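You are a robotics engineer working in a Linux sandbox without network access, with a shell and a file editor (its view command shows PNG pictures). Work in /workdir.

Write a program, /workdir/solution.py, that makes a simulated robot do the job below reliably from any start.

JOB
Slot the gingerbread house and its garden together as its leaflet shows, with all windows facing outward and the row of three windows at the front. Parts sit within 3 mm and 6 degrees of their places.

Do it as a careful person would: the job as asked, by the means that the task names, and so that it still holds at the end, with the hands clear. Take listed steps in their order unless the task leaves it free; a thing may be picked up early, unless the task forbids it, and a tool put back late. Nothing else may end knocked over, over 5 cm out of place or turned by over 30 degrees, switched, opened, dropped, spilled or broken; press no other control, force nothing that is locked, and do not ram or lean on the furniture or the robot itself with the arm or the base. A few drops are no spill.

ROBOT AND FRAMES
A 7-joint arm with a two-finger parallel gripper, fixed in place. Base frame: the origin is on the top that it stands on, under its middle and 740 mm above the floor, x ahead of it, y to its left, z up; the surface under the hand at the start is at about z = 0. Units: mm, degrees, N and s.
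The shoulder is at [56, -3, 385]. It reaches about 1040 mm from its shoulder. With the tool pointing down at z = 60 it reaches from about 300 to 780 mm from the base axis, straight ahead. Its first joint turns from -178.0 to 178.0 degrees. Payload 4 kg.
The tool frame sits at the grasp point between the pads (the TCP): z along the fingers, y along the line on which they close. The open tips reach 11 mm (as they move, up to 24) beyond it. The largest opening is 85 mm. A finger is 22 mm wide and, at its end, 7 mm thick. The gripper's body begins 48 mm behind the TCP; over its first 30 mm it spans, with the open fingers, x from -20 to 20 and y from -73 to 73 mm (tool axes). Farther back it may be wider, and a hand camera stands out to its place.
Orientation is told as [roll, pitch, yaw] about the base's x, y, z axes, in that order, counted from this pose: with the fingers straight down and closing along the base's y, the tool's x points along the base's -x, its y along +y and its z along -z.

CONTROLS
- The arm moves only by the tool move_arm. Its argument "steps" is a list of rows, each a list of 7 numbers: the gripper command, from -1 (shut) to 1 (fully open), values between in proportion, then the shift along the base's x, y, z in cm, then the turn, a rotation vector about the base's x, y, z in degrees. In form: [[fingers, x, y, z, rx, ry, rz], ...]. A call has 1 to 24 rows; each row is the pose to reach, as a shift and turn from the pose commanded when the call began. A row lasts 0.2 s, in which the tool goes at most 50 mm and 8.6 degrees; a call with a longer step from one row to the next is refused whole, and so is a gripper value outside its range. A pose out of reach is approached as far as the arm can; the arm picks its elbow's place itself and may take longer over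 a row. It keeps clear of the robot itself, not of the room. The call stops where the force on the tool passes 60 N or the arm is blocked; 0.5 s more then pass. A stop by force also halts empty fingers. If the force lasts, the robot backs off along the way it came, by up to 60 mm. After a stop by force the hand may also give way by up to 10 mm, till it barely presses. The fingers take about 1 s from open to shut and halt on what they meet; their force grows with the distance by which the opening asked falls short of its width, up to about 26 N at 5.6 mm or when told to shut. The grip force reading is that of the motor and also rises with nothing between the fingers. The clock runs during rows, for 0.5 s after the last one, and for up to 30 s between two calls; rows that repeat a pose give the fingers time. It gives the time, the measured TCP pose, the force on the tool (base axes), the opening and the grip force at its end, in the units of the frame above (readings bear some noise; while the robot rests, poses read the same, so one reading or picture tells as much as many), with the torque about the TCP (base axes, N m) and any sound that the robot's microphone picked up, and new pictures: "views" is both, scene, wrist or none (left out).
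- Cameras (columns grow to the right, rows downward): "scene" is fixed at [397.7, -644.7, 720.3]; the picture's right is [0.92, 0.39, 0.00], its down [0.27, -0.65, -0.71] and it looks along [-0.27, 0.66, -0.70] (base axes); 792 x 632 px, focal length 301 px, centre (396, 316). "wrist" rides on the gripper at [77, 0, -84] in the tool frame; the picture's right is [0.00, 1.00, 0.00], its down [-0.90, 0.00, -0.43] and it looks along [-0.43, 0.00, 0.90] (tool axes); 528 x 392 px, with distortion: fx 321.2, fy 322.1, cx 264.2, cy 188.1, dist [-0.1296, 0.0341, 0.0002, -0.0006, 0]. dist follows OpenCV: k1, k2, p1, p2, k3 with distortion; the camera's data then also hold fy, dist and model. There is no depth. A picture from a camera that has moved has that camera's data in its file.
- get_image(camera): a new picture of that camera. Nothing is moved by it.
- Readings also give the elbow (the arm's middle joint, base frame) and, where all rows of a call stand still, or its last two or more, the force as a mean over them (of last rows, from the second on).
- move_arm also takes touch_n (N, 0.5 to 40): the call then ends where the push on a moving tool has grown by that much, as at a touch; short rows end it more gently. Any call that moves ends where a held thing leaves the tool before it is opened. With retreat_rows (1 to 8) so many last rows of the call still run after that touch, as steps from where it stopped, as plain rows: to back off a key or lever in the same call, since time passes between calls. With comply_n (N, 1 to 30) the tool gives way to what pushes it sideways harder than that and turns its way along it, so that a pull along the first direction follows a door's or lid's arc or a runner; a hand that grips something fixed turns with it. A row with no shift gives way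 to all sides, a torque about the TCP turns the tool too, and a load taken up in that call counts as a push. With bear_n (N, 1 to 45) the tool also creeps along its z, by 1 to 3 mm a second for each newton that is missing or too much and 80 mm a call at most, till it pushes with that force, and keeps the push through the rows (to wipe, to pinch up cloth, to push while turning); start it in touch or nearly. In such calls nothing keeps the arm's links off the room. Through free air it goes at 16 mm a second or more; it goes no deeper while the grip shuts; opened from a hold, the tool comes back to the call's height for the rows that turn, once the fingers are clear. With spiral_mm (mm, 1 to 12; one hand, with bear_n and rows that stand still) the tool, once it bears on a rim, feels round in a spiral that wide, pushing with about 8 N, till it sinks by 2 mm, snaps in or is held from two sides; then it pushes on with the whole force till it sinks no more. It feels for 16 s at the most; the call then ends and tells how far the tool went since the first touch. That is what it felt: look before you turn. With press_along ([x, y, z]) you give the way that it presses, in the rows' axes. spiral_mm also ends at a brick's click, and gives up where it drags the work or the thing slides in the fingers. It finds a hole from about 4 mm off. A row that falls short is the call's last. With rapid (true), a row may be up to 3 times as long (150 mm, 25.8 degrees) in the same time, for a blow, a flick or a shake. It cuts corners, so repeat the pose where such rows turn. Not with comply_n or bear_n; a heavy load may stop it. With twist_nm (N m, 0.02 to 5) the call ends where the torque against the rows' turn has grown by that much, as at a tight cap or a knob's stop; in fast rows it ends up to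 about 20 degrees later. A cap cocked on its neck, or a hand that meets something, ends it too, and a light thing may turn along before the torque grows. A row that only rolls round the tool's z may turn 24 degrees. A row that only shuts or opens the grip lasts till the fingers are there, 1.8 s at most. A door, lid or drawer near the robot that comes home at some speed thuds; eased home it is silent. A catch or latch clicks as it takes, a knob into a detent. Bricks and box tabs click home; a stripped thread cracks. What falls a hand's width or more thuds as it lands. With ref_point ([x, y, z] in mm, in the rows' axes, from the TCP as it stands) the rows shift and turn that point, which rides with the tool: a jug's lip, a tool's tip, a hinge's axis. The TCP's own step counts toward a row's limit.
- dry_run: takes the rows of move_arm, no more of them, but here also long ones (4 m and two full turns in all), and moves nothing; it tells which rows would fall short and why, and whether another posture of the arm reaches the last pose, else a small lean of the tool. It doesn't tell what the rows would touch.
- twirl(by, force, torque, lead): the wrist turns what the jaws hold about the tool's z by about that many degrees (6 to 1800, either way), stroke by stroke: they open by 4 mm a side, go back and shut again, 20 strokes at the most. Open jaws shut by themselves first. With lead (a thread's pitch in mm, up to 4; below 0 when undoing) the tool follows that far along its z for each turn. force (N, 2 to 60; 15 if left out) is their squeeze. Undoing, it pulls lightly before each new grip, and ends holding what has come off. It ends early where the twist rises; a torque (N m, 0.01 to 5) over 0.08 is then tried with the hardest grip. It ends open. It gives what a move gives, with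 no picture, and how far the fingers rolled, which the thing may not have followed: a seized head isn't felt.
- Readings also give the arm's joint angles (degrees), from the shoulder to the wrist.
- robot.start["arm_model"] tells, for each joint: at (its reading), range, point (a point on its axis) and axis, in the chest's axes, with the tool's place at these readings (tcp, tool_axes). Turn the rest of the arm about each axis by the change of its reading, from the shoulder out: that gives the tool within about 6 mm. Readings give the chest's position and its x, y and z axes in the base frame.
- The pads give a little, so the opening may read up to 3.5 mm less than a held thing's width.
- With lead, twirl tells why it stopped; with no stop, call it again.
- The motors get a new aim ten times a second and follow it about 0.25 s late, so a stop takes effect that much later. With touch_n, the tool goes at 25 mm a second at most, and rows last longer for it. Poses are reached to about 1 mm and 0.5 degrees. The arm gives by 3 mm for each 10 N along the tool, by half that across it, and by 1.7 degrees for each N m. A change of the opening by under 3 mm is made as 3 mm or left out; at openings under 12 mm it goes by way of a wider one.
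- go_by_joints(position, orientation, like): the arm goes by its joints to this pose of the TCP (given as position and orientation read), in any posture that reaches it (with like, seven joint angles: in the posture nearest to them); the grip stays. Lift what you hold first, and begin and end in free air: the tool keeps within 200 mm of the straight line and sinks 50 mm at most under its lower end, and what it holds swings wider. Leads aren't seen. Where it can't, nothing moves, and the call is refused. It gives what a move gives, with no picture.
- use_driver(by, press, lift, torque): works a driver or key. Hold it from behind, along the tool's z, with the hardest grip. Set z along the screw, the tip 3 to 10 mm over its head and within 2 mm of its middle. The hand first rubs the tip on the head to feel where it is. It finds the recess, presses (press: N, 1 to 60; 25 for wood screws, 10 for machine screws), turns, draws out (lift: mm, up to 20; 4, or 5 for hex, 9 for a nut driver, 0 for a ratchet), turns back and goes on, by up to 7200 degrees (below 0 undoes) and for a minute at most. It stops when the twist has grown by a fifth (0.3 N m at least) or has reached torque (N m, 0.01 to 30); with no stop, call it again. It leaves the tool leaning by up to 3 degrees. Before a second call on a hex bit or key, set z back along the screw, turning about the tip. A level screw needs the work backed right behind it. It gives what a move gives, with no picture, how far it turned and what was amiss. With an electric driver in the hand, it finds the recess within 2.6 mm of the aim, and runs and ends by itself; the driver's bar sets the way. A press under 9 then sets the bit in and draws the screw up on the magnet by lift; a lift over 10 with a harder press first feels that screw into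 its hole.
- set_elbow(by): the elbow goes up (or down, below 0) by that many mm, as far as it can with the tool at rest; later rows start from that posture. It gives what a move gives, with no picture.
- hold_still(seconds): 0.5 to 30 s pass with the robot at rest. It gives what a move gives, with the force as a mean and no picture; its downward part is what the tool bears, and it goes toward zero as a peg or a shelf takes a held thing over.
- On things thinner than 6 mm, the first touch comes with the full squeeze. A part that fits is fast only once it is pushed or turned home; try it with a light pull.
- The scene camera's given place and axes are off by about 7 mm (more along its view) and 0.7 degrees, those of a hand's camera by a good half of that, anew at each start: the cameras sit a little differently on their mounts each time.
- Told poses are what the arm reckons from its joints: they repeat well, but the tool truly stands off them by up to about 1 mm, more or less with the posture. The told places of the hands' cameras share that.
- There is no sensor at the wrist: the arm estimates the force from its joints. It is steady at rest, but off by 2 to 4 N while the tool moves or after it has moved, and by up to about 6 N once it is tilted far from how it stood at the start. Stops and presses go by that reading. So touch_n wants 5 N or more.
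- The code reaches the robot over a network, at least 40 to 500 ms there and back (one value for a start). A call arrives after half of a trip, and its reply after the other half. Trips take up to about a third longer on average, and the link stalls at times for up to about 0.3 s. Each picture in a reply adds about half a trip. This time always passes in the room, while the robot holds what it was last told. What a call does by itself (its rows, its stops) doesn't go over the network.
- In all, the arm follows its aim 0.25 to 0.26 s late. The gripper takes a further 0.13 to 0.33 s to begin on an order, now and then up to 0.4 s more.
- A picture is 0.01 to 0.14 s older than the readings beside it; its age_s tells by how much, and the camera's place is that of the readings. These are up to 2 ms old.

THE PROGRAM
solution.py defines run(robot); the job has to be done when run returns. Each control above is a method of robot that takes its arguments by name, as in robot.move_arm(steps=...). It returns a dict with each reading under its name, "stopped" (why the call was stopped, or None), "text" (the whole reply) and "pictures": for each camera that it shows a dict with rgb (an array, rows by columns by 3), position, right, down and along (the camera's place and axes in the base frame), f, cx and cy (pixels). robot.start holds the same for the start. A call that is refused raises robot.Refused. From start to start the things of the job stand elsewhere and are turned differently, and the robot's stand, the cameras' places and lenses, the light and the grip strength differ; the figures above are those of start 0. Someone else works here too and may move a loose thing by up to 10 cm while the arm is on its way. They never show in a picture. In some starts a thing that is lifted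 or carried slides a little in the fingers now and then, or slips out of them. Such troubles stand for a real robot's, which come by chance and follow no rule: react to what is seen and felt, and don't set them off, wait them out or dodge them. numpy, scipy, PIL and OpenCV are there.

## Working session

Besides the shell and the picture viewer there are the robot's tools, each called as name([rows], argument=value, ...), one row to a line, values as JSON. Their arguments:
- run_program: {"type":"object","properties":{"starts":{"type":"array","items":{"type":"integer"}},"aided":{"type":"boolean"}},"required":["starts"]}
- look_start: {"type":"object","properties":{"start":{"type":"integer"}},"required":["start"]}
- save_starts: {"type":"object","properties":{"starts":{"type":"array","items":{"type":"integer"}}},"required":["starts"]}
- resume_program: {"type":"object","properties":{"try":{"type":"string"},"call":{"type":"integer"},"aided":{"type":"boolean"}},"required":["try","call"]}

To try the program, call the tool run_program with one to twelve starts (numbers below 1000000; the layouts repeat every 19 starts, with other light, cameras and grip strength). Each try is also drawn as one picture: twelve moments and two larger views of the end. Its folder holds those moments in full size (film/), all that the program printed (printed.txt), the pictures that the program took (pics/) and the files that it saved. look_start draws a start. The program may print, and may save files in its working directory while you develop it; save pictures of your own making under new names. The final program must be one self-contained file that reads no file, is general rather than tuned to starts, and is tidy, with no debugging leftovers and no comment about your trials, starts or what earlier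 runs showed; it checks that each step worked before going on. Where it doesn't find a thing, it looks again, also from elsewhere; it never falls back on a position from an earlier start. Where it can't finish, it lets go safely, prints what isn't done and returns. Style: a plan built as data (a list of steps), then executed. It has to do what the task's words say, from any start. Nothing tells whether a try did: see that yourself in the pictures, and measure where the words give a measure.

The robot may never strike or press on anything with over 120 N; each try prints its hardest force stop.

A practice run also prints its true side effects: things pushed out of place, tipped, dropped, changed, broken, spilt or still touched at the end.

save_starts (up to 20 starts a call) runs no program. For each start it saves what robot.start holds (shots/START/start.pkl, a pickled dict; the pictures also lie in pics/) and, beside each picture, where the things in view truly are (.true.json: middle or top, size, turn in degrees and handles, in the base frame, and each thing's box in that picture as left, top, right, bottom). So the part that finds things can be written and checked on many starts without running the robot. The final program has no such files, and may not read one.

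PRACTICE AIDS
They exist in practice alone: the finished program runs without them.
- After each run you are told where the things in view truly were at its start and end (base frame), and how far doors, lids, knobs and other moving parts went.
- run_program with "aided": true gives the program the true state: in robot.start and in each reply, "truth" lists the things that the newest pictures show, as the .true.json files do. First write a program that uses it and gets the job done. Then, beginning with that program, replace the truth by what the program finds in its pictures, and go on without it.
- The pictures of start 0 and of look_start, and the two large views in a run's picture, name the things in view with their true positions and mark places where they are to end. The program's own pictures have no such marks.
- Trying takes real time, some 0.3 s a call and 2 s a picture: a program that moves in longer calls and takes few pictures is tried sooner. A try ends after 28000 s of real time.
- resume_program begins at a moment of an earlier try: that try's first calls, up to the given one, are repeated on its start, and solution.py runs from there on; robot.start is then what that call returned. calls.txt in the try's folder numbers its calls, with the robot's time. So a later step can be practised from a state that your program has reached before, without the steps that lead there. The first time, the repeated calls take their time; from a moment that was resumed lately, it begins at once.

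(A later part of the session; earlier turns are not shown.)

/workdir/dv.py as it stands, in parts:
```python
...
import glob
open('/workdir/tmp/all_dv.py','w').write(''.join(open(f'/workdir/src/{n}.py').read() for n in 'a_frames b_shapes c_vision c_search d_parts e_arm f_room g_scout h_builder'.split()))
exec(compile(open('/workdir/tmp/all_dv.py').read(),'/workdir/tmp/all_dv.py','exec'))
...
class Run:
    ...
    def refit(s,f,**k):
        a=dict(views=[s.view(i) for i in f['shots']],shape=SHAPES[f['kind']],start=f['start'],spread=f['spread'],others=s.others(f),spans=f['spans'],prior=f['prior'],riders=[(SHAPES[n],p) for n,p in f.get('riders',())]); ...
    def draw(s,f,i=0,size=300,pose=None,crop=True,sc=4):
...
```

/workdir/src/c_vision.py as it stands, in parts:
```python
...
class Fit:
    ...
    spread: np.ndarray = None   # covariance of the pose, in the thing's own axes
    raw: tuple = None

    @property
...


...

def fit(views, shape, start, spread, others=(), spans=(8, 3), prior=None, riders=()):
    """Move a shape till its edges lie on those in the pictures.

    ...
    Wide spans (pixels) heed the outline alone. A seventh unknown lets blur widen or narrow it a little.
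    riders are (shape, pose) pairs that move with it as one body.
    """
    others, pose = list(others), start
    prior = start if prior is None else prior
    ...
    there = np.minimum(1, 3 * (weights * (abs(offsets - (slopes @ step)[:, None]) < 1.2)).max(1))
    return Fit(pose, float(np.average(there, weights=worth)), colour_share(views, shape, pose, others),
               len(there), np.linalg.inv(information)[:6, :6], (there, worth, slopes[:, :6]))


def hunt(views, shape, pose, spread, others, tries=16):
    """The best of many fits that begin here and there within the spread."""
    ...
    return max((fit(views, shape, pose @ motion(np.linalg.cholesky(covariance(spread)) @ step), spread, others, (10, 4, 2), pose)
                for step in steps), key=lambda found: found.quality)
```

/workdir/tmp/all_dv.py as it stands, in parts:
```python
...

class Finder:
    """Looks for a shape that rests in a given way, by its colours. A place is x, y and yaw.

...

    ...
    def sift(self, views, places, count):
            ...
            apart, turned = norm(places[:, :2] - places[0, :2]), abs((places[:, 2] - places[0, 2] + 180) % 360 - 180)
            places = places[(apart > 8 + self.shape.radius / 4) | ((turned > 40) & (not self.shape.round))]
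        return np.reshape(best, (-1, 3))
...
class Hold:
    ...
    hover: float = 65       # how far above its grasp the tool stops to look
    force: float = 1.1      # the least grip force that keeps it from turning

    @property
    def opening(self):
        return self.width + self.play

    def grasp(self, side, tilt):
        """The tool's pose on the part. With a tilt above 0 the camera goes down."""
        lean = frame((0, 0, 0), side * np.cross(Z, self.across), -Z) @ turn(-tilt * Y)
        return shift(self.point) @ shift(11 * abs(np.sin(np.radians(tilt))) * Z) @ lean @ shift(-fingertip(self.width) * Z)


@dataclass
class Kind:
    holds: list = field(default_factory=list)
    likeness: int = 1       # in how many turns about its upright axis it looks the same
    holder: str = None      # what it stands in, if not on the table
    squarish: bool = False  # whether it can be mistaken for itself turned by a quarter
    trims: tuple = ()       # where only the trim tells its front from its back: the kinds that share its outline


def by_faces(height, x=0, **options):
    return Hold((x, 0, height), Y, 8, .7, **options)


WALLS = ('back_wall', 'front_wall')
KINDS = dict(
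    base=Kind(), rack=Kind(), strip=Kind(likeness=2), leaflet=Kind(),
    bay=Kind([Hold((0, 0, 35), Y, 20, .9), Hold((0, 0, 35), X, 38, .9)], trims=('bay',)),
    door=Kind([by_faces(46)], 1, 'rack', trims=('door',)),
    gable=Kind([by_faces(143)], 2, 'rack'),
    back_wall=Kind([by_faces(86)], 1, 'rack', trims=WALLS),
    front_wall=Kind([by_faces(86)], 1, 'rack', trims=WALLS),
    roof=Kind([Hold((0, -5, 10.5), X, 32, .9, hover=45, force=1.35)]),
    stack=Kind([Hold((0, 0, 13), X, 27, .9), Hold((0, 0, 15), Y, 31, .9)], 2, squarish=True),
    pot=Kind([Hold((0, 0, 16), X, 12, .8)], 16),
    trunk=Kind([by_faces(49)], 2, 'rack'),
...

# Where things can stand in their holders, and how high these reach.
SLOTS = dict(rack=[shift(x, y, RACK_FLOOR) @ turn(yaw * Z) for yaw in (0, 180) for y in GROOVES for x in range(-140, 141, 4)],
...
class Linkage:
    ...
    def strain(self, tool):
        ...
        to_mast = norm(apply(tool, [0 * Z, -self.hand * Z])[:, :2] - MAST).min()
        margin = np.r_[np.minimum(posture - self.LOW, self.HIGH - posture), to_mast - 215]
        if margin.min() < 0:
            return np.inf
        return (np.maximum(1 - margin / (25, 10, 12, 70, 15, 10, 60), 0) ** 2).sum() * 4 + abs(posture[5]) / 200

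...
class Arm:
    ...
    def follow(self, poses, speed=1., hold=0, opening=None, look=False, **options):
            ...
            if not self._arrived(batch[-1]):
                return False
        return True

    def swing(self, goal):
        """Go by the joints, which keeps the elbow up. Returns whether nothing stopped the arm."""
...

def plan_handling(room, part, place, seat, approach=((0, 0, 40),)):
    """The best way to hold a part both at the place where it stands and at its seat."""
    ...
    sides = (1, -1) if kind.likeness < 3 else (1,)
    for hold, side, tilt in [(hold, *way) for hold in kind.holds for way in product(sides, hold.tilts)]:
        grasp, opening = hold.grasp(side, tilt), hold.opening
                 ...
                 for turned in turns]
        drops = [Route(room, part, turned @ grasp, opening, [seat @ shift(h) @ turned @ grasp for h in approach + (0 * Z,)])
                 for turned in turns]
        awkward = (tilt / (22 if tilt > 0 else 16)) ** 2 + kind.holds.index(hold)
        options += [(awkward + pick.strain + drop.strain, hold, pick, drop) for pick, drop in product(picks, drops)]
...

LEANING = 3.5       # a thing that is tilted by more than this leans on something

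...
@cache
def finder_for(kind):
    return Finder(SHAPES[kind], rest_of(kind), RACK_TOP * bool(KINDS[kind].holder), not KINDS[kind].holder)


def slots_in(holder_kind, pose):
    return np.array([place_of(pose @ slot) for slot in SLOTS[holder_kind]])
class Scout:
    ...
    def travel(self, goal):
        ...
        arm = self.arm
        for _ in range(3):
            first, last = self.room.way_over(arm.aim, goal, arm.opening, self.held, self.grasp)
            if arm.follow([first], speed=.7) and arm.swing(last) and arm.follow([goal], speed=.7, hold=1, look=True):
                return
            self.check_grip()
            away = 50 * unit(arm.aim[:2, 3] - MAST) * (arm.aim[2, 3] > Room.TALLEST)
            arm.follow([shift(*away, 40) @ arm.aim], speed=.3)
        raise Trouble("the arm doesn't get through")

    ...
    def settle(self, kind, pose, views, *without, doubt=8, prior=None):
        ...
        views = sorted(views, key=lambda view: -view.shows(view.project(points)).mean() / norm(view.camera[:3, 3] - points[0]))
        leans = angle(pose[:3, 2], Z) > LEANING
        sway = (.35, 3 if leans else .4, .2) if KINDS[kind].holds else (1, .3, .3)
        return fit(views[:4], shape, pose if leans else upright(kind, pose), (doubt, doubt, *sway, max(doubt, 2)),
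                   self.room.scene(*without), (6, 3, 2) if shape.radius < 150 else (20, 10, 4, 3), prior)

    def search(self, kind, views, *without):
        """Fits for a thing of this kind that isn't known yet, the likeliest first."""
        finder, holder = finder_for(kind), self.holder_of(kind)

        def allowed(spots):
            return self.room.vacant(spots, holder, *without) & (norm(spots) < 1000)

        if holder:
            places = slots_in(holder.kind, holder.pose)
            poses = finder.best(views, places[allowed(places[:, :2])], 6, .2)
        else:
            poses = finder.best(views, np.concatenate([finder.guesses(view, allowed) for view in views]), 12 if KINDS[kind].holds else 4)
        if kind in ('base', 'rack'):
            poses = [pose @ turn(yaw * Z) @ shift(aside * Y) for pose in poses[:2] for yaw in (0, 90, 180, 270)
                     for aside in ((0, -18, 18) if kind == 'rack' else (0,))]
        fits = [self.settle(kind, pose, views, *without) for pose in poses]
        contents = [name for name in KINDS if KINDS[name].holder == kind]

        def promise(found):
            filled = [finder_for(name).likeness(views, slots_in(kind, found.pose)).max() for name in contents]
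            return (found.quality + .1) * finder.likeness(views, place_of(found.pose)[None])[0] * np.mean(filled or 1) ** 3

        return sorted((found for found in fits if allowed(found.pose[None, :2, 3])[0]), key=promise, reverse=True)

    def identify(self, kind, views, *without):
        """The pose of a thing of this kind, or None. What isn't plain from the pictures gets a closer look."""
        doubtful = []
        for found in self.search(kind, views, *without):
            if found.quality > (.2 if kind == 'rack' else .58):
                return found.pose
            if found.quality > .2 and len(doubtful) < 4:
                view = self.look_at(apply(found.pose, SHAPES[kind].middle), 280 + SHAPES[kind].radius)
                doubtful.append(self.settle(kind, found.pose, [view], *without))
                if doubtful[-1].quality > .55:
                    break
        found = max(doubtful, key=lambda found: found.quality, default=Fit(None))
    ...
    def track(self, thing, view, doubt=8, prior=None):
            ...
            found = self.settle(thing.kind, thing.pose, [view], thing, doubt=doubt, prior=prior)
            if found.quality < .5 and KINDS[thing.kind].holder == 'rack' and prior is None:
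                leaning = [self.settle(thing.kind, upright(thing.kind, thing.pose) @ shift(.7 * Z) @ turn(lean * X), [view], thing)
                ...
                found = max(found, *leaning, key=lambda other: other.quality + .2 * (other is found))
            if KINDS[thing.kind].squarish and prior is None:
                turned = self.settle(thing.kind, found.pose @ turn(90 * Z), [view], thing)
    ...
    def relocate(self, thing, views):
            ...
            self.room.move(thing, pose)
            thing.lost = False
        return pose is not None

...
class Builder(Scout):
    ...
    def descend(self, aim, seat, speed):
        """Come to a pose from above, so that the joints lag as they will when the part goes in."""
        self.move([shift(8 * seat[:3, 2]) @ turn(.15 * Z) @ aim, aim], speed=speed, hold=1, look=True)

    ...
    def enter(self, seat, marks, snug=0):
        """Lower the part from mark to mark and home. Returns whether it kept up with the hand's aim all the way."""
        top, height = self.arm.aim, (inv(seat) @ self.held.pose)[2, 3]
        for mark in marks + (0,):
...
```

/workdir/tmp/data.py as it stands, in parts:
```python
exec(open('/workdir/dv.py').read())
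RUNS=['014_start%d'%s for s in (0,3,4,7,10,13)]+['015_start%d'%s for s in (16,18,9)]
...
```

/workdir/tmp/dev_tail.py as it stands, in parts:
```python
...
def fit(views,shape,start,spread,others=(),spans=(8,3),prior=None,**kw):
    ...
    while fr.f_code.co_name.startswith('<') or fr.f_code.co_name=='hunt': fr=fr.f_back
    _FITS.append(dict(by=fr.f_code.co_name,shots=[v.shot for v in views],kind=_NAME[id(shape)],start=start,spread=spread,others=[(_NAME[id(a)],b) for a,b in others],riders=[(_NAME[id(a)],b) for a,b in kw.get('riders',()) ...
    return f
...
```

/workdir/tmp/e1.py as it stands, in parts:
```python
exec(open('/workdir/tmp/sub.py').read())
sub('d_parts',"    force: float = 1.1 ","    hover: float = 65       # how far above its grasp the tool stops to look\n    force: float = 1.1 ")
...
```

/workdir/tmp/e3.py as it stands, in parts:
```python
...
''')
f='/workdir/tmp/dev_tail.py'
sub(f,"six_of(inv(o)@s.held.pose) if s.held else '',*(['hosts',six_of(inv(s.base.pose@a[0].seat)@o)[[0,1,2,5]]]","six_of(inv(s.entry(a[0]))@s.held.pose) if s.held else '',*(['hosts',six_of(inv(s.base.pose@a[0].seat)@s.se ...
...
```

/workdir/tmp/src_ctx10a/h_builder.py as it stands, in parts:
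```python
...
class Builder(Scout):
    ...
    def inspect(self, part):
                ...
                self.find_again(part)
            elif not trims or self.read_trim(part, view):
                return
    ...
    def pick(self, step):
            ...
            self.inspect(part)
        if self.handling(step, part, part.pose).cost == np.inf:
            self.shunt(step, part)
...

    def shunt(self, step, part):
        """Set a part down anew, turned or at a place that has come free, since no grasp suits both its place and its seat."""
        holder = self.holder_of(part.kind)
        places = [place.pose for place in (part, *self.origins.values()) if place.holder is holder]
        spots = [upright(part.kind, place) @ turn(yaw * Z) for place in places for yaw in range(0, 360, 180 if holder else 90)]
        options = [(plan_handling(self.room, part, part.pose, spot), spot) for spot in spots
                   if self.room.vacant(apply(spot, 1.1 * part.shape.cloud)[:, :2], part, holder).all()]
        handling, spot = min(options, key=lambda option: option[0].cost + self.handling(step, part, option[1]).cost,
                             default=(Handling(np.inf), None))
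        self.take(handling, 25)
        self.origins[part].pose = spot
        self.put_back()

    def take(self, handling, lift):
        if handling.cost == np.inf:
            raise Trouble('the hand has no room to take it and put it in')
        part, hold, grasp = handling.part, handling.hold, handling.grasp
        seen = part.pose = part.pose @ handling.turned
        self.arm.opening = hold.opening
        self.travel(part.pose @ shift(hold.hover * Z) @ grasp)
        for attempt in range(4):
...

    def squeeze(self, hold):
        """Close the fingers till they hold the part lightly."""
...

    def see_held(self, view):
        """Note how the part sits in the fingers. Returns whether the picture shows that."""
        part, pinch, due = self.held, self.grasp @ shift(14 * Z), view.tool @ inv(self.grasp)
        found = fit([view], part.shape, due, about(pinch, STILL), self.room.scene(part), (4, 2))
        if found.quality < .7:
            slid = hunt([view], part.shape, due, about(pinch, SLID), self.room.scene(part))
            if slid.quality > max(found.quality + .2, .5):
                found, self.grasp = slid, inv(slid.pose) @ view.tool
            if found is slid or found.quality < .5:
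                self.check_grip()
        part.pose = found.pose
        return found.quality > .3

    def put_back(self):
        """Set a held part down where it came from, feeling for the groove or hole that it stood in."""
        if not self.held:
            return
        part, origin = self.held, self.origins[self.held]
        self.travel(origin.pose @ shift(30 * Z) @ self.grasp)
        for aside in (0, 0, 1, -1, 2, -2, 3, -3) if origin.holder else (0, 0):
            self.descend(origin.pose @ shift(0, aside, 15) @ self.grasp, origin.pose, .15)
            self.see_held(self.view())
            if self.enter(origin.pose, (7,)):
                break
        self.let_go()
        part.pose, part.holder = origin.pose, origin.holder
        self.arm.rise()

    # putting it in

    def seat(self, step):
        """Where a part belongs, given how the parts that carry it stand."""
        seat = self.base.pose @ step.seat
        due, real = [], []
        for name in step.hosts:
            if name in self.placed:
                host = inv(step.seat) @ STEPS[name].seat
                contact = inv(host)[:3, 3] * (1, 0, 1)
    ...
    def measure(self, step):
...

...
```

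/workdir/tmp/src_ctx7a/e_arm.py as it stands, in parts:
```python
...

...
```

look_start(start=64)

```text
time_s: 0.0
position: [521.0, 154.6, 306.3]
orientation: [0.0, 0.0, 0.0]
wrist_force: [0.0, 0.0, 0.0]
moment: [0.0, 0.0, 0.0]
width: 85.3
grasp_force: 0.0
joint angles: [-7.5, 35.9, -43.4, 85.9, 25.6, 68.5, 140.1]
elbow: [300.0, -39.0, 727.7]
chest position: [-0.1, 0.1, 384.7]
chest axes: [[1.0, 0.0002, 0.0], [-0.0002, 1.0, 0.0], [0.0, 0.0, 1.0]]
pictures: runs/027_start64/pics/000_scene.png, runs/027_start64/pics/000_wrist.png
```

View /workdir/runs/027_start64/pics/000_scene.png

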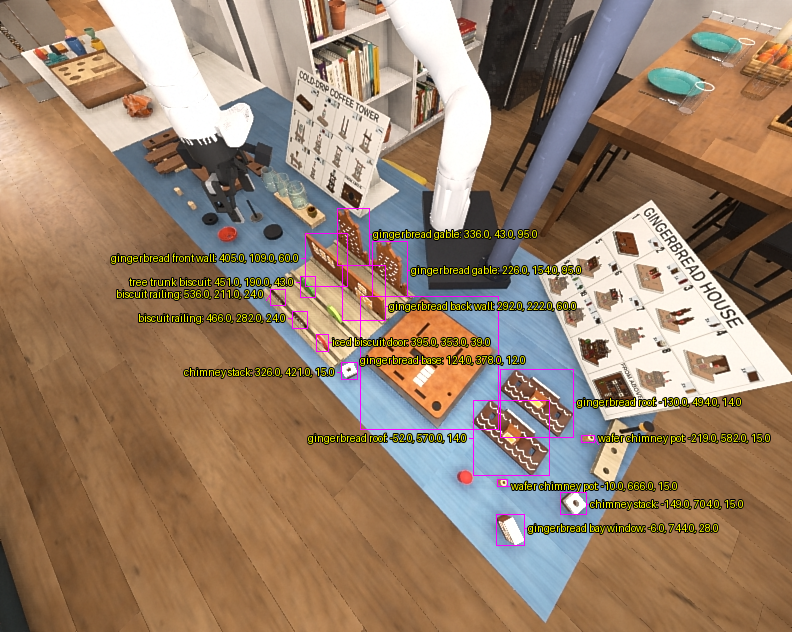

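```bash
cd /workdir
python - <<'E'
exec(open('/workdir/tmp/sub.py').read())
# --- vision: edges count by how far they would move
sub('c_vision','''    raw: tuple = None
''','')
sub('c_vision','def fit(views, shape, start, spread, others=(), spans=(8, 3), prior=None, riders=()):','def fit(views, shape, start, spread, others=(), spans=(8, 3), prior=None, riders=(), play=None):')
sub('c_vision','''    riders are (shape, pose) pairs that move with it as one body.
''','''    riders are (shape, pose) pairs that move with it as one body.
    With play, a covariance, each edge counts for the quality by how far it would move within that.
''')
sub('c_vision','''    return Fit(pose, float(np.average(there, weights=worth)), colour_share(views, shape, pose, others),
               len(there), np.linalg.inv(information)[:6, :6], (there, worth, slopes[:, :6]))''','''    if play is not None:
        worth *= norm(slopes[:, :6] @ np.linalg.cholesky(play))
    return Fit(pose, float(np.average(there, weights=worth)), colour_share(views, shape, pose, others),
               len(there), np.linalg.inv(information)[:6, :6])''')
between('c_vision','def hunt(','''                for step in steps), key''','''def hunt(views, shape, pose, spread, others, play=None):
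    """The best of many fits that begin here and there within the spread."""
    steps = np.random.default_rng(0).normal(size=(16, 6)) * np.linspace(0, 1.2, 16)[:, None]
    return max((fit(views, shape, pose @ motion(np.linalg.cholesky(covariance(spread)) @ step), spread, others, (10, 4, 2), pose, play=play)
''')
sub('e_arm','''        margin = np.r_[np.minimum(posture - self.LOW, self.HIGH - posture), to_mast - 215]
        if margin.min() < 0:
            return np.inf
        return (np.maximum(1 - margin / (25, 10, 12, 70, 15, 10, 60), 0) ** 2).sum() * 4 + abs(posture[5]) / 200''','''        margin = np.minimum(posture - self.LOW, self.HIGH - posture)
        if margin.min() < 0 or to_mast < 170:
            return np.inf
        return (np.maximum(1 - np.r_[margin, to_mast - 215] / (25, 10, 12, 70, 15, 10, 60), 0) ** 2).sum() * 4 + abs(posture[5]) / 200''')
E
cat tmp/sub.py; tail -12 src/c_vision.py
```

```text
def sub(f,a,b):
    f='/workdir/src/'+f+'.py' if '/' not in f else f
    s=open(f).read();assert s.count(a)==1,(f,a,s.count(a));open(f,'w').write(s.replace(a,b))
def between(f,a,b,new):
    f='/workdir/src/'+f+'.py' if '/' not in f else f
    s=open(f).read();assert s.count(a)==1,(f,a,s.count(a));i=s.index(a);j=s.index(b,i+1);open(f,'w').write(s[:i]+new+s[j:])
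        worth *= norm(slopes[:, :6] @ np.linalg.cholesky(play))
    return Fit(pose, float(np.average(there, weights=worth)), colour_share(views, shape, pose, others),
               len(there), np.linalg.inv(information)[:6, :6])


def hunt(views, shape, pose, spread, others, play=None):
    """The best of many fits that begin here and there within the spread."""
    steps = np.random.default_rng(0).normal(size=(16, 6)) * np.linspace(0, 1.2, 16)[:, None]
    return max((fit(views, shape, pose @ motion(np.linalg.cholesky(covariance(spread)) @ step), spread, others, (10, 4, 2), pose, play=play)
                for step in steps), key=lambda found: found.quality)
```

```bash
cd /workdir; python - <<'E'
exec(open('/workdir/tmp/sub.py').read())
# --- parts
between('d_parts','''    force: float = 1.1 ''','WALLS = ','''    force: float = 1.1      # the least grip force that keeps it from turning
    depth: float = np.inf   # how far the pads may reach sideways past the point, where the table is on that side

    @property
    def opening(self):
        return self.width + self.play

    def grasp(self, side, tilt):
        """The tool's pose on the part. With a tilt above 0 the camera goes down."""
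        lean = frame((0, 0, 0), side * np.cross(Z, self.across), -Z) @ turn(-tilt * Y)
        below, beside = 11 * abs(lean[2, [0, 2]])
        back = max(0, beside - self.depth) * unit(lean[:3, 2] * (-1, -1, 0))
        return shift(self.point + below * Z + back) @ lean @ shift(-fingertip(self.width) * Z)


@dataclass
class Kind:
    holds: list = field(default_factory=list)
    likeness: int = 1       # in how many turns about its upright axis it looks the same
    holder: str = None      # what it stands in, if not on the table
    squarish: bool = False  # whether it can be mistaken for itself turned by a quarter
    trims: tuple = ()       # where only the trim tells its front from its back: the kinds that share its outline
    raising: list = ()      # the holds by which it can be stood up after a fall
    lies: float = 90        # how far it is tilted where it lies


def by_faces(height, x=0, **options):
    return Hold((x, 0, height), Y, 8, .7, **options)


def aslant(height, width, depth, across=X):
    """A hold with the tool about half way between the part's top and its side, which suits it lying and standing."""
    return Hold((0, 0, height), across, width, .8, (-65, -55, -45, 35, 45, 55), depth=depth)


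''')
between('d_parts','''    bay=Kind(''','# Where things can stand','''    bay=Kind([Hold((0, 0, 35), Y, 20, .9), Hold((0, 0, 35), X, 38, .9)], trims=('bay',),
             raising=[aslant(18, 38, 8), aslant(18, 20, 17, Y)]),
    door=Kind([by_faces(46)], 1, 'rack', trims=('door',), raising=[aslant(22, 28, 2.4)]),
    gable=Kind([by_faces(143)], 2, 'rack'),
    back_wall=Kind([by_faces(86)], 1, 'rack', trims=WALLS),
    front_wall=Kind([by_faces(86)], 1, 'rack', trims=WALLS),
    roof=Kind([Hold((0, -5, 10.5), X, 32, .9, hover=45, force=1.35)]),
    stack=Kind([Hold((0, 0, 13), X, 27, .9), Hold((0, 0, 15), Y, 31, .9)], 2, squarish=True,
               raising=[aslant(10, 27, 12), aslant(10, 31, 11, Y)], lies=85),
    pot=Kind([Hold((0, 0, 16), X, 12, .8)], 16, raising=[aslant(4, 12, 4.2)]),
    trunk=Kind([by_faces(49)], 2, 'rack', raising=[aslant(33, 53.5, 2.4)]),
    crown=Kind([by_faces(29, 18)], 2, 'rack', raising=[aslant(13, 53.4, 2.4)]),
    railing=Kind([by_faces(22, tilts=range(-10, 21, 10))], 2, 'rack', raising=[aslant(13, 49.8, 2.8)]),
    pillar_box=Kind([Hold((0, 0, 31), X, 23.4, 1.3)], 16, raising=[aslant(10, 21.8, 9)], lies=88),
    lamp=Kind([Hold((0, 0, 79), X, 20.5, 3.5, range(-20, 21, 10), 10)], 16, 'strip', raising=[aslant(38, 9, 6)], lies=86),
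)

''')
# --- finder
sub('c_search','''((turned > 40) & (not self.shape.round))]''','''((turned > 40) & (has_fallen(self.rest) or not self.shape.round))]''')
sub('c_search','''class Finder:''','''def has_fallen(pose):
    return angle(pose[:3, 2], Z) > 60


def way_up(pose):
    """The direction in which a part that rests so is lifted."""
    return Z if has_fallen(pose) else pose[:3, 2]


class Finder:''')
# --- planning
between('f_room','''    for hold, side, tilt in [''','''        drops = [''','''    holds = kind.raising if has_fallen(place) else kind.holds
    for hold, side, tilt in [(hold, *way) for hold in holds for way in product(sides, hold.tilts)]:
        grasp, opening = hold.grasp(side, tilt), hold.opening
        picks = [Route(room, part, turned @ grasp, opening, [shift(h * way_up(place)) @ place @ turned @ grasp for h in (hold.hover, 30, 0)])
                 for turned in turns]
''')
sub('f_room','kind.holds.index(hold)','holds.index(hold)')
# --- scout
sub('g_scout','LEANING = 3.5 ','LEANING = 4.5 ')
between('g_scout','@cache\ndef finder_for','def slots_in','''@cache
def finders_for(name):
    """A finder for the thing as it should stand, then one for each way in which it can lie and be stood up again."""
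    kind, shape = KINDS[name], SHAPES[name]
    finders = [Finder(shape, rest_of(name), RACK_TOP * bool(kind.holder), not kind.holder)]
    for hold, way in product(kind.raising, (1, -1) if kind.likeness == 1 else (1,)):
        tilted = turn(way * kind.lies * hold.across)
        finders.append(Finder(shape, shift(*-apply(tilted, shape.middle)[:2], -apply(tilted, shape.point)[:, 2].min()) @ tilted))
    return finders


''')
between('g_scout','''        leans = angle(pose[:3, 2], Z) > LEANING''','    def identify','''        leans = angle(pose[:3, 2], Z) > LEANING
        spread = (doubt, doubt, *((.35, 3 if leans else .4, .2) if KINDS[kind].holds else (1, .3, .3)), max(doubt, 2))
        if has_fallen(pose):
            spread = about(inv(pose) @ shift(apply(pose, shape.middle)), (doubt, doubt, .35, .5, .5, max(doubt, 2)))
        found = fit(views[:4], shape, pose if leans else upright(kind, pose), spread, self.room.scene(*without),
                    (6, 3, 2) if shape.radius < 150 else (20, 10, 4, 3), prior)
        if KINDS[kind].holder == 'rack' and angle(found.pose[:3, 2], Z) < LEANING:
            top, lean = shift(shape.high[2] * Z), 90 - angle(found.pose[:3, 1], Z)
            found.pose = found.pose @ top @ turn(-lean * X) @ inv(top)      # a plate can't rest so: its top is what was seen
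        return found

    def search(self, kind, views, *without):
        """Fits for a thing of this kind that isn't known yet, the likeliest first. One that has been lost may be lying."""
        finders = finders_for(kind)[:None if without else 1]
        rated = [entry for finder in finders for entry in self.sightings(kind, finder, views, *without)]
        return [found for _, found in sorted(rated, key=lambda entry: -entry[0])]

    def sightings(self, kind, finder, views, *without):
        """Fits for a thing that rests in the finder's way, each with how promising it is."""
        holder = None if finder.on_table else self.holder_of(kind)

        def allowed(spots):
            return self.room.vacant(spots, holder, *without) & (norm(spots) < 1000)

        if holder:
            places = slots_in(holder.kind, holder.pose)
            poses = finder.best(views, places[allowed(places[:, :2])], 6, .2)
        else:
            poses = finder.best(views, np.concatenate([finder.guesses(view, allowed) for view in views]), 12 if KINDS[kind].holds else 4)
        if kind in ('base', 'rack'):
            poses = [pose @ turn(yaw * Z) @ shift(aside * Y) for pose in poses[:2] for yaw in (0, 90, 180, 270)
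                     for aside in ((0, -18, 18) if kind == 'rack' else (0,))]
        contents = [finders_for(name)[0] for name in KINDS if KINDS[name].holder == kind]
        for pose in poses:
            found = self.settle(kind, pose, views, *without)
            place = place_of(found.pose @ inv(finder.rest))[None]
            filled = [other.likeness(views, slots_in(kind, found.pose)).max() for other in contents]
            if allowed(place[:, :2])[0]:
                yield (found.quality + .1) * finder.likeness(views, place)[0] * np.mean(filled or 1) ** 3, found

''')
sub('g_scout','''            if found.quality < .5 and KINDS[thing.kind].holder == 'rack' and prior is None:''','''            anew = prior is None and not has_fallen(thing.pose)
            if anew and found.quality < .5 and KINDS[thing.kind].holder == 'rack':''')
sub('g_scout','''            if KINDS[thing.kind].squarish and prior is None:''','''            if anew and KINDS[thing.kind].squarish:''')
sub('g_scout','''            thing.lost = False
''','''            thing.holder, thing.lost = None if has_fallen(pose) else self.holder_of(thing.kind), False
''')
# --- builder
sub('h_builder','''            elif not trims or self.read_trim(part, view):''','''            elif not trims or has_fallen(part.pose) or self.read_trim(part, view):''')
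sub('h_builder','''        if self.handling(step, part, part.pose).cost == np.inf:''','''        if has_fallen(part.pose) or self.handling(step, part, part.pose).cost == np.inf:''')
between('h_builder','    def shunt(','        part, hold, grasp = handling','''    def shunt(self, step, part):
        """Stand a part anew, turned or at a place that has come free, since no grasp suits both it and its seat."""
        holder, cost, handling, goal = self.holder_of(part.kind), np.inf, Handling(np.inf), None
        for place, yaw in product((part, *self.origins.values()), range(0, 360, 180 if holder else 45)):
            spot = upright(part.kind, place.pose) @ turn(yaw * Z)
            if place.holder is holder and self.room.vacant(apply(spot, 1.1 * part.shape.cloud)[:, :2], part, holder).all():
                first = plan_handling(self.room, part, part.pose, spot)
                total = first.cost + (self.handling(step, part, spot).cost if first.cost < cost else 0)
                if total < cost:
                    cost, handling, goal = total, first, Thing(part.kind, spot, holder)
        self.take(handling, 25, goal)
        self.put_back()

    def take(self, handling, lift, origin=None):
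        """Grip a part and lift it. Its origin is where it may be set down again, if not where it is."""
        if handling.cost == np.inf:
            raise Trouble('the hand has no room to take it and put it in')
''')
between('h_builder','''        self.arm.opening = hold.opening
        self.travel(part.pose''','    def squeeze','''        up = way_up(seen)
        self.arm.opening = hold.opening
        self.travel(shift(hold.hover * up) @ seen @ grasp)
        for attempt in range(4):
            view = self.view()
            if not self.track(part, view, 1.2, seen):
                self.move([shift(hold.hover * up) @ seen @ grasp], speed=.3)
                raise Trouble("it isn't where it was")
            off = six_of(inv(view.tool) @ part.pose @ grasp)
            if attempt == 3 or (abs(off) < (1.2, .6, 1.2, 1.5, 2, 1.5)).all():
                break
            aim = part.pose @ grasp @ inv(view.tool) @ self.arm.aim
            self.move([shift(8 * up) @ aim, aim], speed=.3, hold=1, look=True)
        self.squeeze(hold)
        self.grasp = self.first_grasp = grasp @ inv(motion(off * (1, 0, 1, 0, 1, 0)))
        if origin or part.holder is not self.base:
            self.origins[part] = origin or Thing(part.kind, self.arm.aim @ inv(self.grasp), part.holder)
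        self.held, self.hold, part.holder = part, hold, None
        self.move([shift(lift * up) @ self.arm.aim], speed=.15, hold=1, look=True)
        if origin is None:
            self.check_held(self.view())

''')
between('h_builder','    def see_held(','    # putting it in','''    def see_held(self, view):
        """Note how the part sits in the fingers. Returns whether the picture shows that."""
        part, pinch, due = self.held, self.grasp @ shift(14 * Z), view.tool @ inv(self.grasp)
        others, play = self.room.scene(part), about(pinch, SLID)
        found = fit([view], part.shape, due, about(pinch, STILL), others, (4, 2), play=play)
        if found.quality < .6:
            slid = hunt([view], part.shape, due, play, others, play)
            if slid.quality > max(found.quality + .33, .5):
                found, self.grasp = slid, inv(slid.pose) @ view.tool
            if found is slid or found.quality < .5:
                self.check_grip()
        part.pose = found.pose
        return found.quality > .25

    def check_held(self, view):
        """One picture tells too little about a part that has slid far, so that has to be gripped anew."""
        before = self.grasp
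        seen, slips = self.see_held(view), [six_of(inv(grasp) @ self.grasp) for grasp in (before, self.first_grasp)]
        if not seen or any(norm(slip[:3]) > far or norm(slip[3:]) > 3 + far for slip, far in zip(slips, (4, 10))):
            raise Trouble('it has slid in the fingers')

    def put_back(self):
        """Set a held part down at its origin, feeling for the groove or hole there."""
        if not self.held:
            return
        part, origin, self.grasp = self.held, self.origins[self.held], self.first_grasp
        self.travel(origin.pose @ shift(35 * Z) @ self.grasp)
        self.see_held(self.view())
        for aside in (0, 0, 1, -1, 2, -2, 3, -3) if origin.holder else (0, 0):
            self.descend(origin.pose @ shift(0, aside, 15) @ inv(part.pose) @ self.arm.aim, origin.pose, .15)
            self.see_held(self.view())
            if self.enter(origin.pose, (7,)):
                break
        self.let_go()
        part.pose, part.holder = origin.pose, origin.holder
        self.arm.rise()

''')
between('h_builder','''        seen, slip = self.see_held(view), six_of''','''        self.see_seat(step, view)
        return self.entry''','''        self.check_held(view)
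''')
E
sed -n '/def measure/,/def insert/p' src/h_builder.py; grep -n finder_for src/* tmp/*.py dv.py | cut -c1-100; cat tmp/ev.py tmp/res.py
```

```text
    def measure(self, step):
        """From a new picture: the seat, and the held part's pose as told from it."""
        view = self.view()
        self.check_held(view)
        self.see_seat(step, view)
        return self.entry(step), inv(self.entry(step)) @ self.held.pose

    def insert(self, step):
tmp/all.py:1110:def finder_for(kind):
tmp/all.py:1258:        finder, holder = finder_for(kind), self.holder_of(kind)
tmp/all.py:1275:            filled = [finder_for(name).likeness(views, slots_in(kind, found.pose)).m
tmp/all_dv.py:1111:def finder_for(kind):
tmp/all_dv.py:1259:        finder, holder = finder_for(kind), self.holder_of(kind)
tmp/all_dv.py:1276:            filled = [finder_for(name).likeness(views, slots_in(kind, found.pose)
tmp/ev.py:12:        L=finder_for(kind).likeness(V,np.array([place_of(x.pose) for x in F]))
exec(open('/workdir/tmp/data.py').read())
class Fake:
    def __init__(s,st): s.start=st
for name in sys.argv[1:]:
    r=Run(name);st=pickle.load(open(f"shots/{int(name.split('start')[1])%19}/start.pkl",'rb'))
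    n=[f for f in r.fits if f['by']=='calibrate'];V=[r.view(i) for i in sorted({f['shots'][0] for f in n})];T=truth(r.S[:len(V)+1])
    b=Builder(Fake(st));b.mount=r.mount;b.base=Thing('base',r.things[0][1]);b.room.things.append(b.base);b.room.floor=0;line=name[4:]+': '
    for kind in ['leaflet']*2+sorted(['rack','strip']+[s.kind for s in PLAN],key=lambda kind: -SHAPES[kind].radius - 1000 * (kind in SLOTS)):
        F=b.search(kind,V)
        if not F: continue
        f=F[0];e=[six_of(inv(p)@f.pose) for k,p in T if k==kind];e=min(e,key=lambda e:norm(e[:2]),default=None)
        L=finder_for(kind).likeness(V,np.array([place_of(x.pose) for x in F]))
        n=sum(s.kind==kind for s in PLAN)+(kind=='leaflet')*2-len(b.room.all(kind))
        bad='' if e is None or (norm(e[:2])<3 and (KINDS[kind].likeness>1 or abs(e[5])<8)) else f' BAD{e[[0,1,5]].round()}'
        alt=[(x.quality,l) for x,l in zip(F,L) if norm((x.pose-f.pose)[:2,3])>SHAPES[kind].radius/3]
        line+=f'{kind[:5]} {f.quality*100:.0f}/{L[0]*100:.0f}'+(f'({alt[0][0]*100:.0f}/{alt[0][1]*100:.0f})' if alt and n<=1 else '')+bad+' '
        b.room.things.append(Thing(kind,f.pose,b.holder_of(kind)))
    rk=b.room.all('rack')[0];print(line,place_of(rk.pose).round(),[round(float((inv(rk.pose)@t.pose)[1,3])) for t in b.room.riders(rk)])
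    line='   plan: '
    for step in PLAN:
        p=b.choose(step);h=b.handling(step,p,p.pose)
        line+=f"{step.kind[:4]} {h.cost:.0f}/"+(f"{angle(h.grasp[:3,2],-Z)*np.sign(-h.grasp[2,0]):.0f} " if h.part else 'NONE ')
        p.pose=b.seat(step);p.holder=b.base;b.placed[step.name]=p
    print(line)
# res.py run step [names...] -> extra line for build.sh; prints the call number on stderr
import sys,pickle,base64,numpy as np
run,step=sys.argv[1:3];d=pickle.load(open(f'/workdir/runs/{run}/fits.pkl','rb'))['snap'][step]
st=pickle.load(open(f"/workdir/shots/{int(run.split('start')[1])%19}/start.pkl",'rb'))
st={k:v for k,v in st.items() if k not in('text','truth')};st['pictures']={'wrist':{k:v for k,v in st['pictures']['wrist'].items() if k!='rgb'}};d['start']=st
def L(o):
    if isinstance(o,np.ndarray): return o.tolist()
    if isinstance(o,np.generic): return o.item()
    if isinstance(o,dict): return {k:L(v) for k,v in o.items()}
    if isinstance(o,(list,tuple)): return [L(v) for v in o]
    return o
print('call',d['call'],file=sys.stderr);print(f"_resume({base64.b64encode(pickle.dumps(L(d)))!r},{sys.argv[3:] or None})")
```

```bash
cd /workdir; python - <<'E'
exec(open('/workdir/tmp/sub.py').read())
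sub('h_builder','''        if origin is None:
            self.check_held(self.view())
''','''        self.check_held(self.view())
''')
sub('/workdir/tmp/ev.py','finder_for(kind)','finders_for(kind)[0]')
sub('/workdir/tmp/dev_tail.py',"spans=spans,prior=prior,pose","play=kw.get('play'),spans=spans,prior=prior,pose")
sub('/workdir/dv.py',"spans=f['spans'],prior=f['prior'],riders","spans=f['spans'],prior=f['prior'],play=f.get('play'),riders")
open('/workdir/tmp/dev_tail.py','a').write('''

def _drop(plan):
    """plan: step name -> (dx, dy, height, lean): let go of the part above its origin (or a table spot), leaning"""
    old=Builder.insert
    def insert(s,step):
        if step.name in plan:
            x,y,h,lean,yaw=plan.pop(step.name);o=s.origins[s.held].pose
            base=shift(x,y,h)@turn(yaw*Z) if norm((x,y))>200 else shift(x,y,h)@o@turn(yaw*Z)
            for k in range(0,360,45):
                tool=base@turn(k*Z)@turn(lean*s.hold.across)@s.grasp
                if s.arm.linkage.strain(tool)<6 and s.room.gaps([tool],40,10,s.held,s.grasp).min()>=10: break
            s.travel(tool);w=s.arm.opening;s.arm.follow([],hold=5,opening=w+15);s.arm.follow([],hold=5,opening=w);_log('DROPPED',tool[:3,3]);s.check_grip()
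        old(s,step)
    Builder.insert=insert
''')
E
cat > tmp/pt.py <<'E'
# planning test on the rooms of earlier runs
exec(open('/workdir/tmp/data.py').read())
class Fake:
    def __init__(s,st): s.start=st
def rooms():
    got={}
    for d in sorted(glob.glob('/workdir/runs/0[2-9]*_start*'),reverse=True):
        n=int(d.split('start')[1])%19
        if n in got or not os.path.exists(d+'/fits.pkl'): continue
        sn=pickle.load(open(d+'/fits.pkl','rb')).get('snap',{}).get('bay window')
        if sn: got[n]=sn['things']
    for p in glob.glob('/workdir/tmp/room_*.pkl'):
        n=int(p.split('start')[1][:-4])%19
        if n not in got: got[n]=[(k,pose,None) for k,pose in pickle.load(open(p,'rb'))]
    return dict(sorted(got.items()))
def builder(n,things,jit=None):
    b=Builder(Fake(pickle.load(open(f'/workdir/shots/{n}/start.pkl','rb'))));b.room.floor=0
    for k,p,h in things: b.room.things.append(Thing(k,np.array(p) if jit is None else jit@p,b.holder_of(k)))
    b.base=b.room.things[0];return b
class Stop(Exception): pass
def try_shunt(b,step,p):
    out=[]
    def take(h,l,goal=None): out.append((h,goal));raise Stop
    b.take=take
    with suppress(Stop): b.shunt(step,p)
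    return out[0]
def dry(b,upto=None):
    line=''
    for step in PLAN:
        if step.name==upto: return line
        p=b.choose(step);h=b.handling(step,p,p.pose);o=p.pose
        if h.cost==np.inf:
            g,goal=try_shunt(b,step,p)
            line+=f"{step.name} SHUNT {g.cost:.0f}"+(f"+{b.handling(step,p,goal.pose).cost:.0f} " if goal else ' FAIL ')
        elif h.cost>9: line+=f"{step.name} {h.cost:.0f} "
        b.origins[p]=Thing(p.kind,o,p.holder);p.pose=b.seat(step);p.holder=b.base;b.placed[step.name]=p
    return line
if __name__=='__main__':
    R=rooms();print('missing',[n for n in range(19) if n not in R])
    for n,t in R.items():
        if n%2==int(sys.argv[1]): t0=time.process_time();print(n,place_of(t[0][1]).round(),dry(builder(n,t)),f'{time.process_time()-t0:.0f}s',flush=True)
E
export OMP_NUM_THREADS=1; python tmp/pt.py 0 > tmp/p0.txt & sleep 3; python tmp/pt.py 1 > tmp/p1.txt; wait; cat tmp/p0.txt tmp/p1.txt | sort -n
```

```text
0 [ 383. -124.   44.]  7s
missing []
missing []
1 [ 454. -159.   49.]  7s
2 [ 410. -155.   40.]  7s
3 [177. 387. 134.] bay window SHUNT 2+2 back roof SHUNT 4+5  7s
4 [ 392. -130.   45.]  8s
5 [124. 418. 135.] back roof 13  7s
6 [468. -58.  38.]  7s
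7 [123. 377. 138.] back roof SHUNT 5+9  7s
8 [322. 290.  82.]  6s
9 [380. 265.  90.]  8s
10 [396. 272.  98.] front roof SHUNT 2+1  6s
11 [ 400. -131.   52.]  8s
12 [392. 283.  87.]  5s
13 [ 366. -127.   37.] back roof SHUNT 0+5  8s
14 [331. 289.  86.]  7s
15 [ 391. -131.   45.]  7s
16 [467. -77.  44.]  7s
17 [335. 281.  86.]  6s
18 [191. 332. 134.] back roof 10  6s
```

```bash
cd /workdir; cat > tmp/lt.py <<'E'
__name__='x';exec(open('/workdir/tmp/pt.py').read())
import collections
R=rooms();rng=np.random.default_rng(1);kind=sys.argv[1];step=[s for s in PLAN if s.kind==kind][0];res=collections.Counter();bad=[]
for n in list(R)[::int(sys.argv[2])]:
    b=builder(n,R[n]);dry(b,step.name);p=b.choose(step);o=p.pose;b.origins[p]=Thing(kind,o,p.holder);p.holder=None
    k=0
    while k<5:
        u=rng.random();xy=(o[:2,3]*u+b.seat(step)[:2,3]*(1-u))+rng.normal(size=2)*(40 if not KINDS[kind].holder=='rack' else 130)
        F=finders_for(kind);pose=shift(*xy,0)@turn(rng.uniform(0,360)*Z)@F[rng.integers(1,len(F))].rest
        if not b.room.vacant(apply(pose,p.shape.cloud)[:,:2],p).all() or norm(xy)<330: continue
        k+=1;p.pose=pose;t0=time.process_time();h,goal=try_shunt(b,step,p)
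        res[goal is not None]+=1
        d=np.min([norm(apply(q,s.cloud)[:,:2]-xy).min() for s,q in b.room.scene(p)])
        if goal is None: bad.append((n,round(norm(xy)),round((heading(pose[:3,2])-heading(xy)+180)%360-180),round(d)))
print(kind,dict(res),'fails (layout,r,heading,dist)',bad,f'{time.process_time()-t0:.1f}s')
E
cat > tmp/v6.py <<'E'
__name__='x';exec(open('/workdir/tmp/pt.py').read())
R=Run('026_start55');sn=R.snap['pillar box'];b=builder(17,sn['things']);p=b.room.all('pillar_box')[0];ims=[]
for sh in (247,248,251):
    F=b.search('pillar_box',[R.view(sh)],p);print(sh,[(round(f.quality,2),f.pose[:3,3].round(),round(angle(f.pose[:3,2],Z)),round(heading(f.pose[:3,2]))) for f in F[:3]])
    ims.append(draw(R.view(sh),[(p.shape,F[0].pose)],sc=6,size=300))
sheet(ims,'tmp/o.png')
E
export OMP_NUM_THREADS=1; python tmp/v6.py; python tmp/lt.py pillar_box 1 & sleep 3; python tmp/lt.py pot 3; wait
```

```text
247 [(0.61, array([503., 419.,  11.]), 88, -53), (0.43, array([532., 379.,  10.]), 88, 126), (0.4, array([529., 396.,  -0.]), 1, 83)]
248 [(0.69, array([503., 420.,  11.]), 89, -53), (0.4, array([532., 380.,  11.]), 88, 126), (0.21, array([541., 389.,  -0.]), 0, 84)]
251 [(0.46, array([509., 411.,   0.]), 1, -120), (0.43, array([533., 380.,  10.]), 87, 128), (0.4, array([517., 398.,   0.]), 2, -102)]
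Still running in the background as job /tmp/bash_jobs.1000/3e6ef0cbf89f (pid 10894).
```

```bash
cd /workdir; kill -- -$(cat /tmp/bash_jobs.1000/3e6ef0cbf89f/pid); cat /tmp/bash_jobs.1000/3e6ef0cbf89f/stdout | tail -2; python - <<'E'
exec(open('/workdir/tmp/sub.py').read())
sub('h_builder','range(0, 360, 180 if holder else 45)):','range(0, 360 // KINDS[part.kind].likeness, 180 if holder else 45)):')
E
export OMP_NUM_THREADS=1; timeout 500 python tmp/lt.py pillar_box 1 & sleep 3; timeout 500 python tmp/lt.py pot 3; wait
```

```text
248 [(0.69, array([503., 420.,  11.]), 89, -53), (0.4, array([532., 380.,  11.]), 88, 126), (0.21, array([541., 389.,  -0.]), 0, 84)]
251 [(0.46, array([509., 411.,   0.]), 1, -120), (0.43, array([533., 380.,  10.]), 87, 128), (0.4, array([517., 398.,   0.]), 2, -102)]
pot {True: 21, False: 14} fails (layout,r,heading,dist) [(0, 618, -142, 87), (3, 537, -118, 41), (3, 696, 52, 56), (6, 665, 151, 26), (6, 748, 45, 109), (6, 739, -64, 99), (9, 488, -80, 36), (9, 456, 106, 29), (12, 600, 167, 56), (15, 640, -177, 30), (15, 638, 177, 47), (15, 613, -2, 28), (18, 447, -100, 57), (18, 505, 174, 111)] 2.9s
pillar_box {True: 63, False: 32} fails (layout,r,heading,dist) [(1, 602, -28, 18), (1, 575, -140, 55), (2, 720, 6, 122), (2, 586, -153, 55), (3, 648, -25, 78), (3, 584, -168, 36), (3, 713, -39, 180), (6, 723, -37, 71), (6, 684, -163, 65), (7, 698, 50, 130), (7, 639, 13, 116), (8, 637, -163, 116), (8, 680, -170, 117), (8, 700, -42, 135), (9, 604, -127, 41), (9, 674, 43, 84), (10, 682, 49, 83), (10, 683, 167, 53), (10, 698, 23, 83), (11, 744, -33, 42), (12, 858, 111, 138), (12, 716, -22, 87), (13, 627, 168, 152), (13, 582, -139, 106), (14, 686, -55, 103), (14, 694, 66, 56), (15, 565, -109, 17), (15, 683, -2, 98), (17, 798, 111, 146), (17, 865, 66, 90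), (17, 847, -107, 84), (18, 589, -164, 42)] 3.4s
```

View /workdir/tmp/o.png

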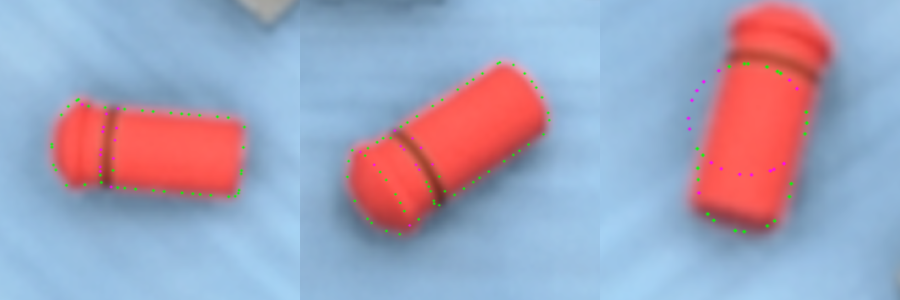

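```bash
cd /workdir; python - <<'E'
exec(open('/workdir/tmp/sub.py').read())
sub('d_parts','''    depth: float = np.inf   # how far the pads may reach sideways past the point, where the table is on that side
''','''    depth: float = None     # for a part that lies on its side: how far the pads reach past its axis towards the table
''')
sub('d_parts','''        back = max(0, beside - self.depth) * unit(lean[:3, 2] * (-1, -1, 0))
        return shift(self.point + below * Z + back)''','''        onward = (self.depth - beside if self.depth else 0) * unit(lean[:3, 2] * (1, 1, 0))
        return shift(self.point + below * Z + onward)''')
sub('d_parts','''    """A hold with the tool about half way between the part's top and its side, which suits it lying and standing."""
    return Hold((0, 0, height), across, width, .8, (-65, -55, -45, 35, 45, 55), depth=depth)''','''    """A hold on a fallen part. With the tool about half way between its top and its side, it can also stand."""
    return Hold((0, 0, height), across, width, .8, (-90, -65, -55, -45, 35, 45, 70, 90), depth=depth)''')
sub('f_room','''awkward = (tilt / (22 if tilt > 0 else 16)) ** 2 + holds.index(hold)''','''awkward = holds.index(hold) + (0 if hold.depth else tilt / (22 if tilt > 0 else 16)) ** 2''')
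sub('f_room','''def plan_handling(room, part, place, seat, approach=((0, 0, 40),)):''','''def plan_handling(room, part, place, seat, approach=None):''')
sub('f_room','''    holds = kind.raising if''','''    approach = approach or (40 * way_up(seat) @ seat[:3, :3],)
    holds = kind.raising if''')
sub('h_builder','''        if has_fallen(part.pose) or self.handling(step, part, part.pose).cost == np.inf:
            self.shunt(step, part)
            self.inspect(part)
        self.take(''','''        for _ in range(3):
            if not has_fallen(part.pose) and self.handling(step, part, part.pose).cost < np.inf:
                break
            self.shunt(step, part)
            self.inspect(part)
        else:
            raise Trouble("it won't stand")
        self.take(''')
between('h_builder','    def shunt(','    def take(','''    def shunt(self, step, part):
        """Set a part down anew, since no grasp suits both it and its seat: standing if that can be, else lying another way."""
        standing = self.spots(part, self.holder_of(part.kind), rest_of(part.kind), 360 // KINDS[part.kind].likeness)
        handling, goal = self.best_move(part, standing, lambda spot: self.handling(step, part, spot).cost)
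        if not goal and has_fallen(part.pose):
            lying = self.spots(part, None, shift(*-part.middle[:2], 0) @ part.pose, 360)
            handling, goal = self.best_move(part, lying, lambda spot: min(
                (plan_handling(self.room, part, spot, later.pose).cost for later in standing), default=np.inf))
        self.take(handling, 25, goal)
        self.put_back()

    def spots(self, part, holder, rest, turns):
        """The part as it could be set down: turned where it is, or at a place that has come free."""
        places = [place_of(place.pose) for place in (part, *reversed(self.origins.values())) if place.holder is holder]
        poses = [shift(x, y, 0) @ turn((yaw + more) * Z) @ rest for x, y, yaw in places for more in range(0, turns, 180 if holder else 45)]
        return [Thing(part.kind, pose, holder) for pose in poses
                if self.room.vacant(apply(pose, 1.1 * part.shape.cloud)[:, :2], part, holder).all()]

    def best_move(self, part, goals, onward):
        """The handling and the goal that cost least, counting what it costs to go onward from there."""
        least, best = np.inf, (Handling(np.inf), None)
        for goal in goals:
            handling = plan_handling(self.room, part, part.pose, goal.pose)
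            cost = handling.cost + (onward(goal.pose) if handling.cost < least else 0)
            if cost < least:
                least, best = cost, (handling, goal)
        return best

''')
between('h_builder','''        self.travel(origin.pose @ shift(35 * Z) @ self.grasp)''','''            self.see_held(self.view())
            if self.enter''','''        up = way_up(origin.pose)
        self.travel(shift(35 * up) @ origin.pose @ self.grasp)
        self.see_held(self.view())
        for aside in (0, 0, 1, -1, 2, -2, 3, -3) if origin.holder else (0, 0):
            self.descend(shift(15 * up) @ origin.pose @ shift(aside * Y) @ inv(part.pose) @ self.arm.aim, origin.pose, .15)
''')
sub('h_builder','self.move([shift(8 * seat[:3, 2]) @ turn','self.move([shift(8 * way_up(seat)) @ turn')
between('h_builder','''        top, height = self.arm.aim, (inv(seat)''','''                return False
        return True

    def release''','''        part, up = self.held, way_up(seat)
        home = shift(up @ (seat - part.pose)[:3, 3] * up) @ self.arm.aim
        for mark in marks + (0,):
            self.arm.follow([shift(mark * up) @ home], speed=.08, hold=1, look=True, touch_n=8)
            seen, height = self.see_held(self.view()), up @ (part.pose - seat)[:3, 3]
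            if not seen or height > max(mark + 1.4, 2.5, snug) or angle(part.pose[:3, 2], seat[:3, 2]) > 6:
''')
s=open('/workdir/tmp/lt.py').read()
s=s.replace("res[goal is not None]+=1","res['none' if goal is None else 'lay' if has_fallen(goal.pose) else 'stand']+=1;tm=max(tm,time.process_time()-t0)").replace("bad=[]","bad=[];tm=0").replace("{time.process_time()-t0:.1f}s","{tm:.1f}s").replace("while k<5","while k<int(sys.argv[3])")
open('/workdir/tmp/lt.py','w').write(s)
E
cat > tmp/v6.py <<'E'
__name__='x';exec(open('/workdir/tmp/pt.py').read())
R=Run('026_start55');sn=R.snap['pillar box'];b=builder(17,sn['things']);p=b.room.all('pillar_box')[0];ims=[]
F=b.search('pillar_box',[R.view(248)],p);pose=F[0].pose
for sh in range(247,255):
    f=b.settle('pillar_box',pose,[R.view(sh)],p);print(sh,round(f.quality,2),round(f.edges,2),round(f.colours,2),f.count,f.pose[:3,3],[(round(g.quality,2),round(angle(g.pose[:3,2],Z))) for g in b.search('pillar_box',[R.view(sh)],p)[:3]])
    ims.append(draw(R.view(sh),[(p.shape,f.pose)],sc=6,size=300))
sheet(ims,'tmp/o.png',4)
E
export OMP_NUM_THREADS=1; python tmp/v6.py; timeout 500 python tmp/lt.py pillar_box 2 4 & sleep 3; timeout 500 python tmp/lt.py stack 3 4; wait
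```

```text
247 0.61 0.76 0.86 54 [502.75 419.27  10.91] [(0.61, 88), (0.41, 88), (0.26, 0)]
248 0.69 0.82 0.87 66 [502.91 419.71  10.95] [(0.69, 89), (0.4, 88), (0.2, 88)]
249 0.75 0.86 0.87 70 [502.86 419.73  11.05] [(0.75, 89), (0.43, 89), (0.19, 0)]
250 0.82 0.91 0.89 66 [502.97 419.51  10.75] [(0.82, 89), (0.36, 89), (0.21, 88)]
251 0.54 0.71 0.83 44 [502.61 418.99  11.08] [(0.43, 87), (0.5, 2), (0.39, 2)]
252 0.55 0.71 0.85 64 [502.66 419.33  10.88] [(0.53, 88), (0.46, 89), (0.22, 0)]
253 0.57 0.72 0.86 63 [502.59 419.18  10.98] [(0.57, 89), (0.44, 88), (0.24, 1)]
254 0.64 0.78 0.84 51 [502.92 419.38  10.9 ] [(0.64, 88), (0.42, 88), (0.34, 1)]
```

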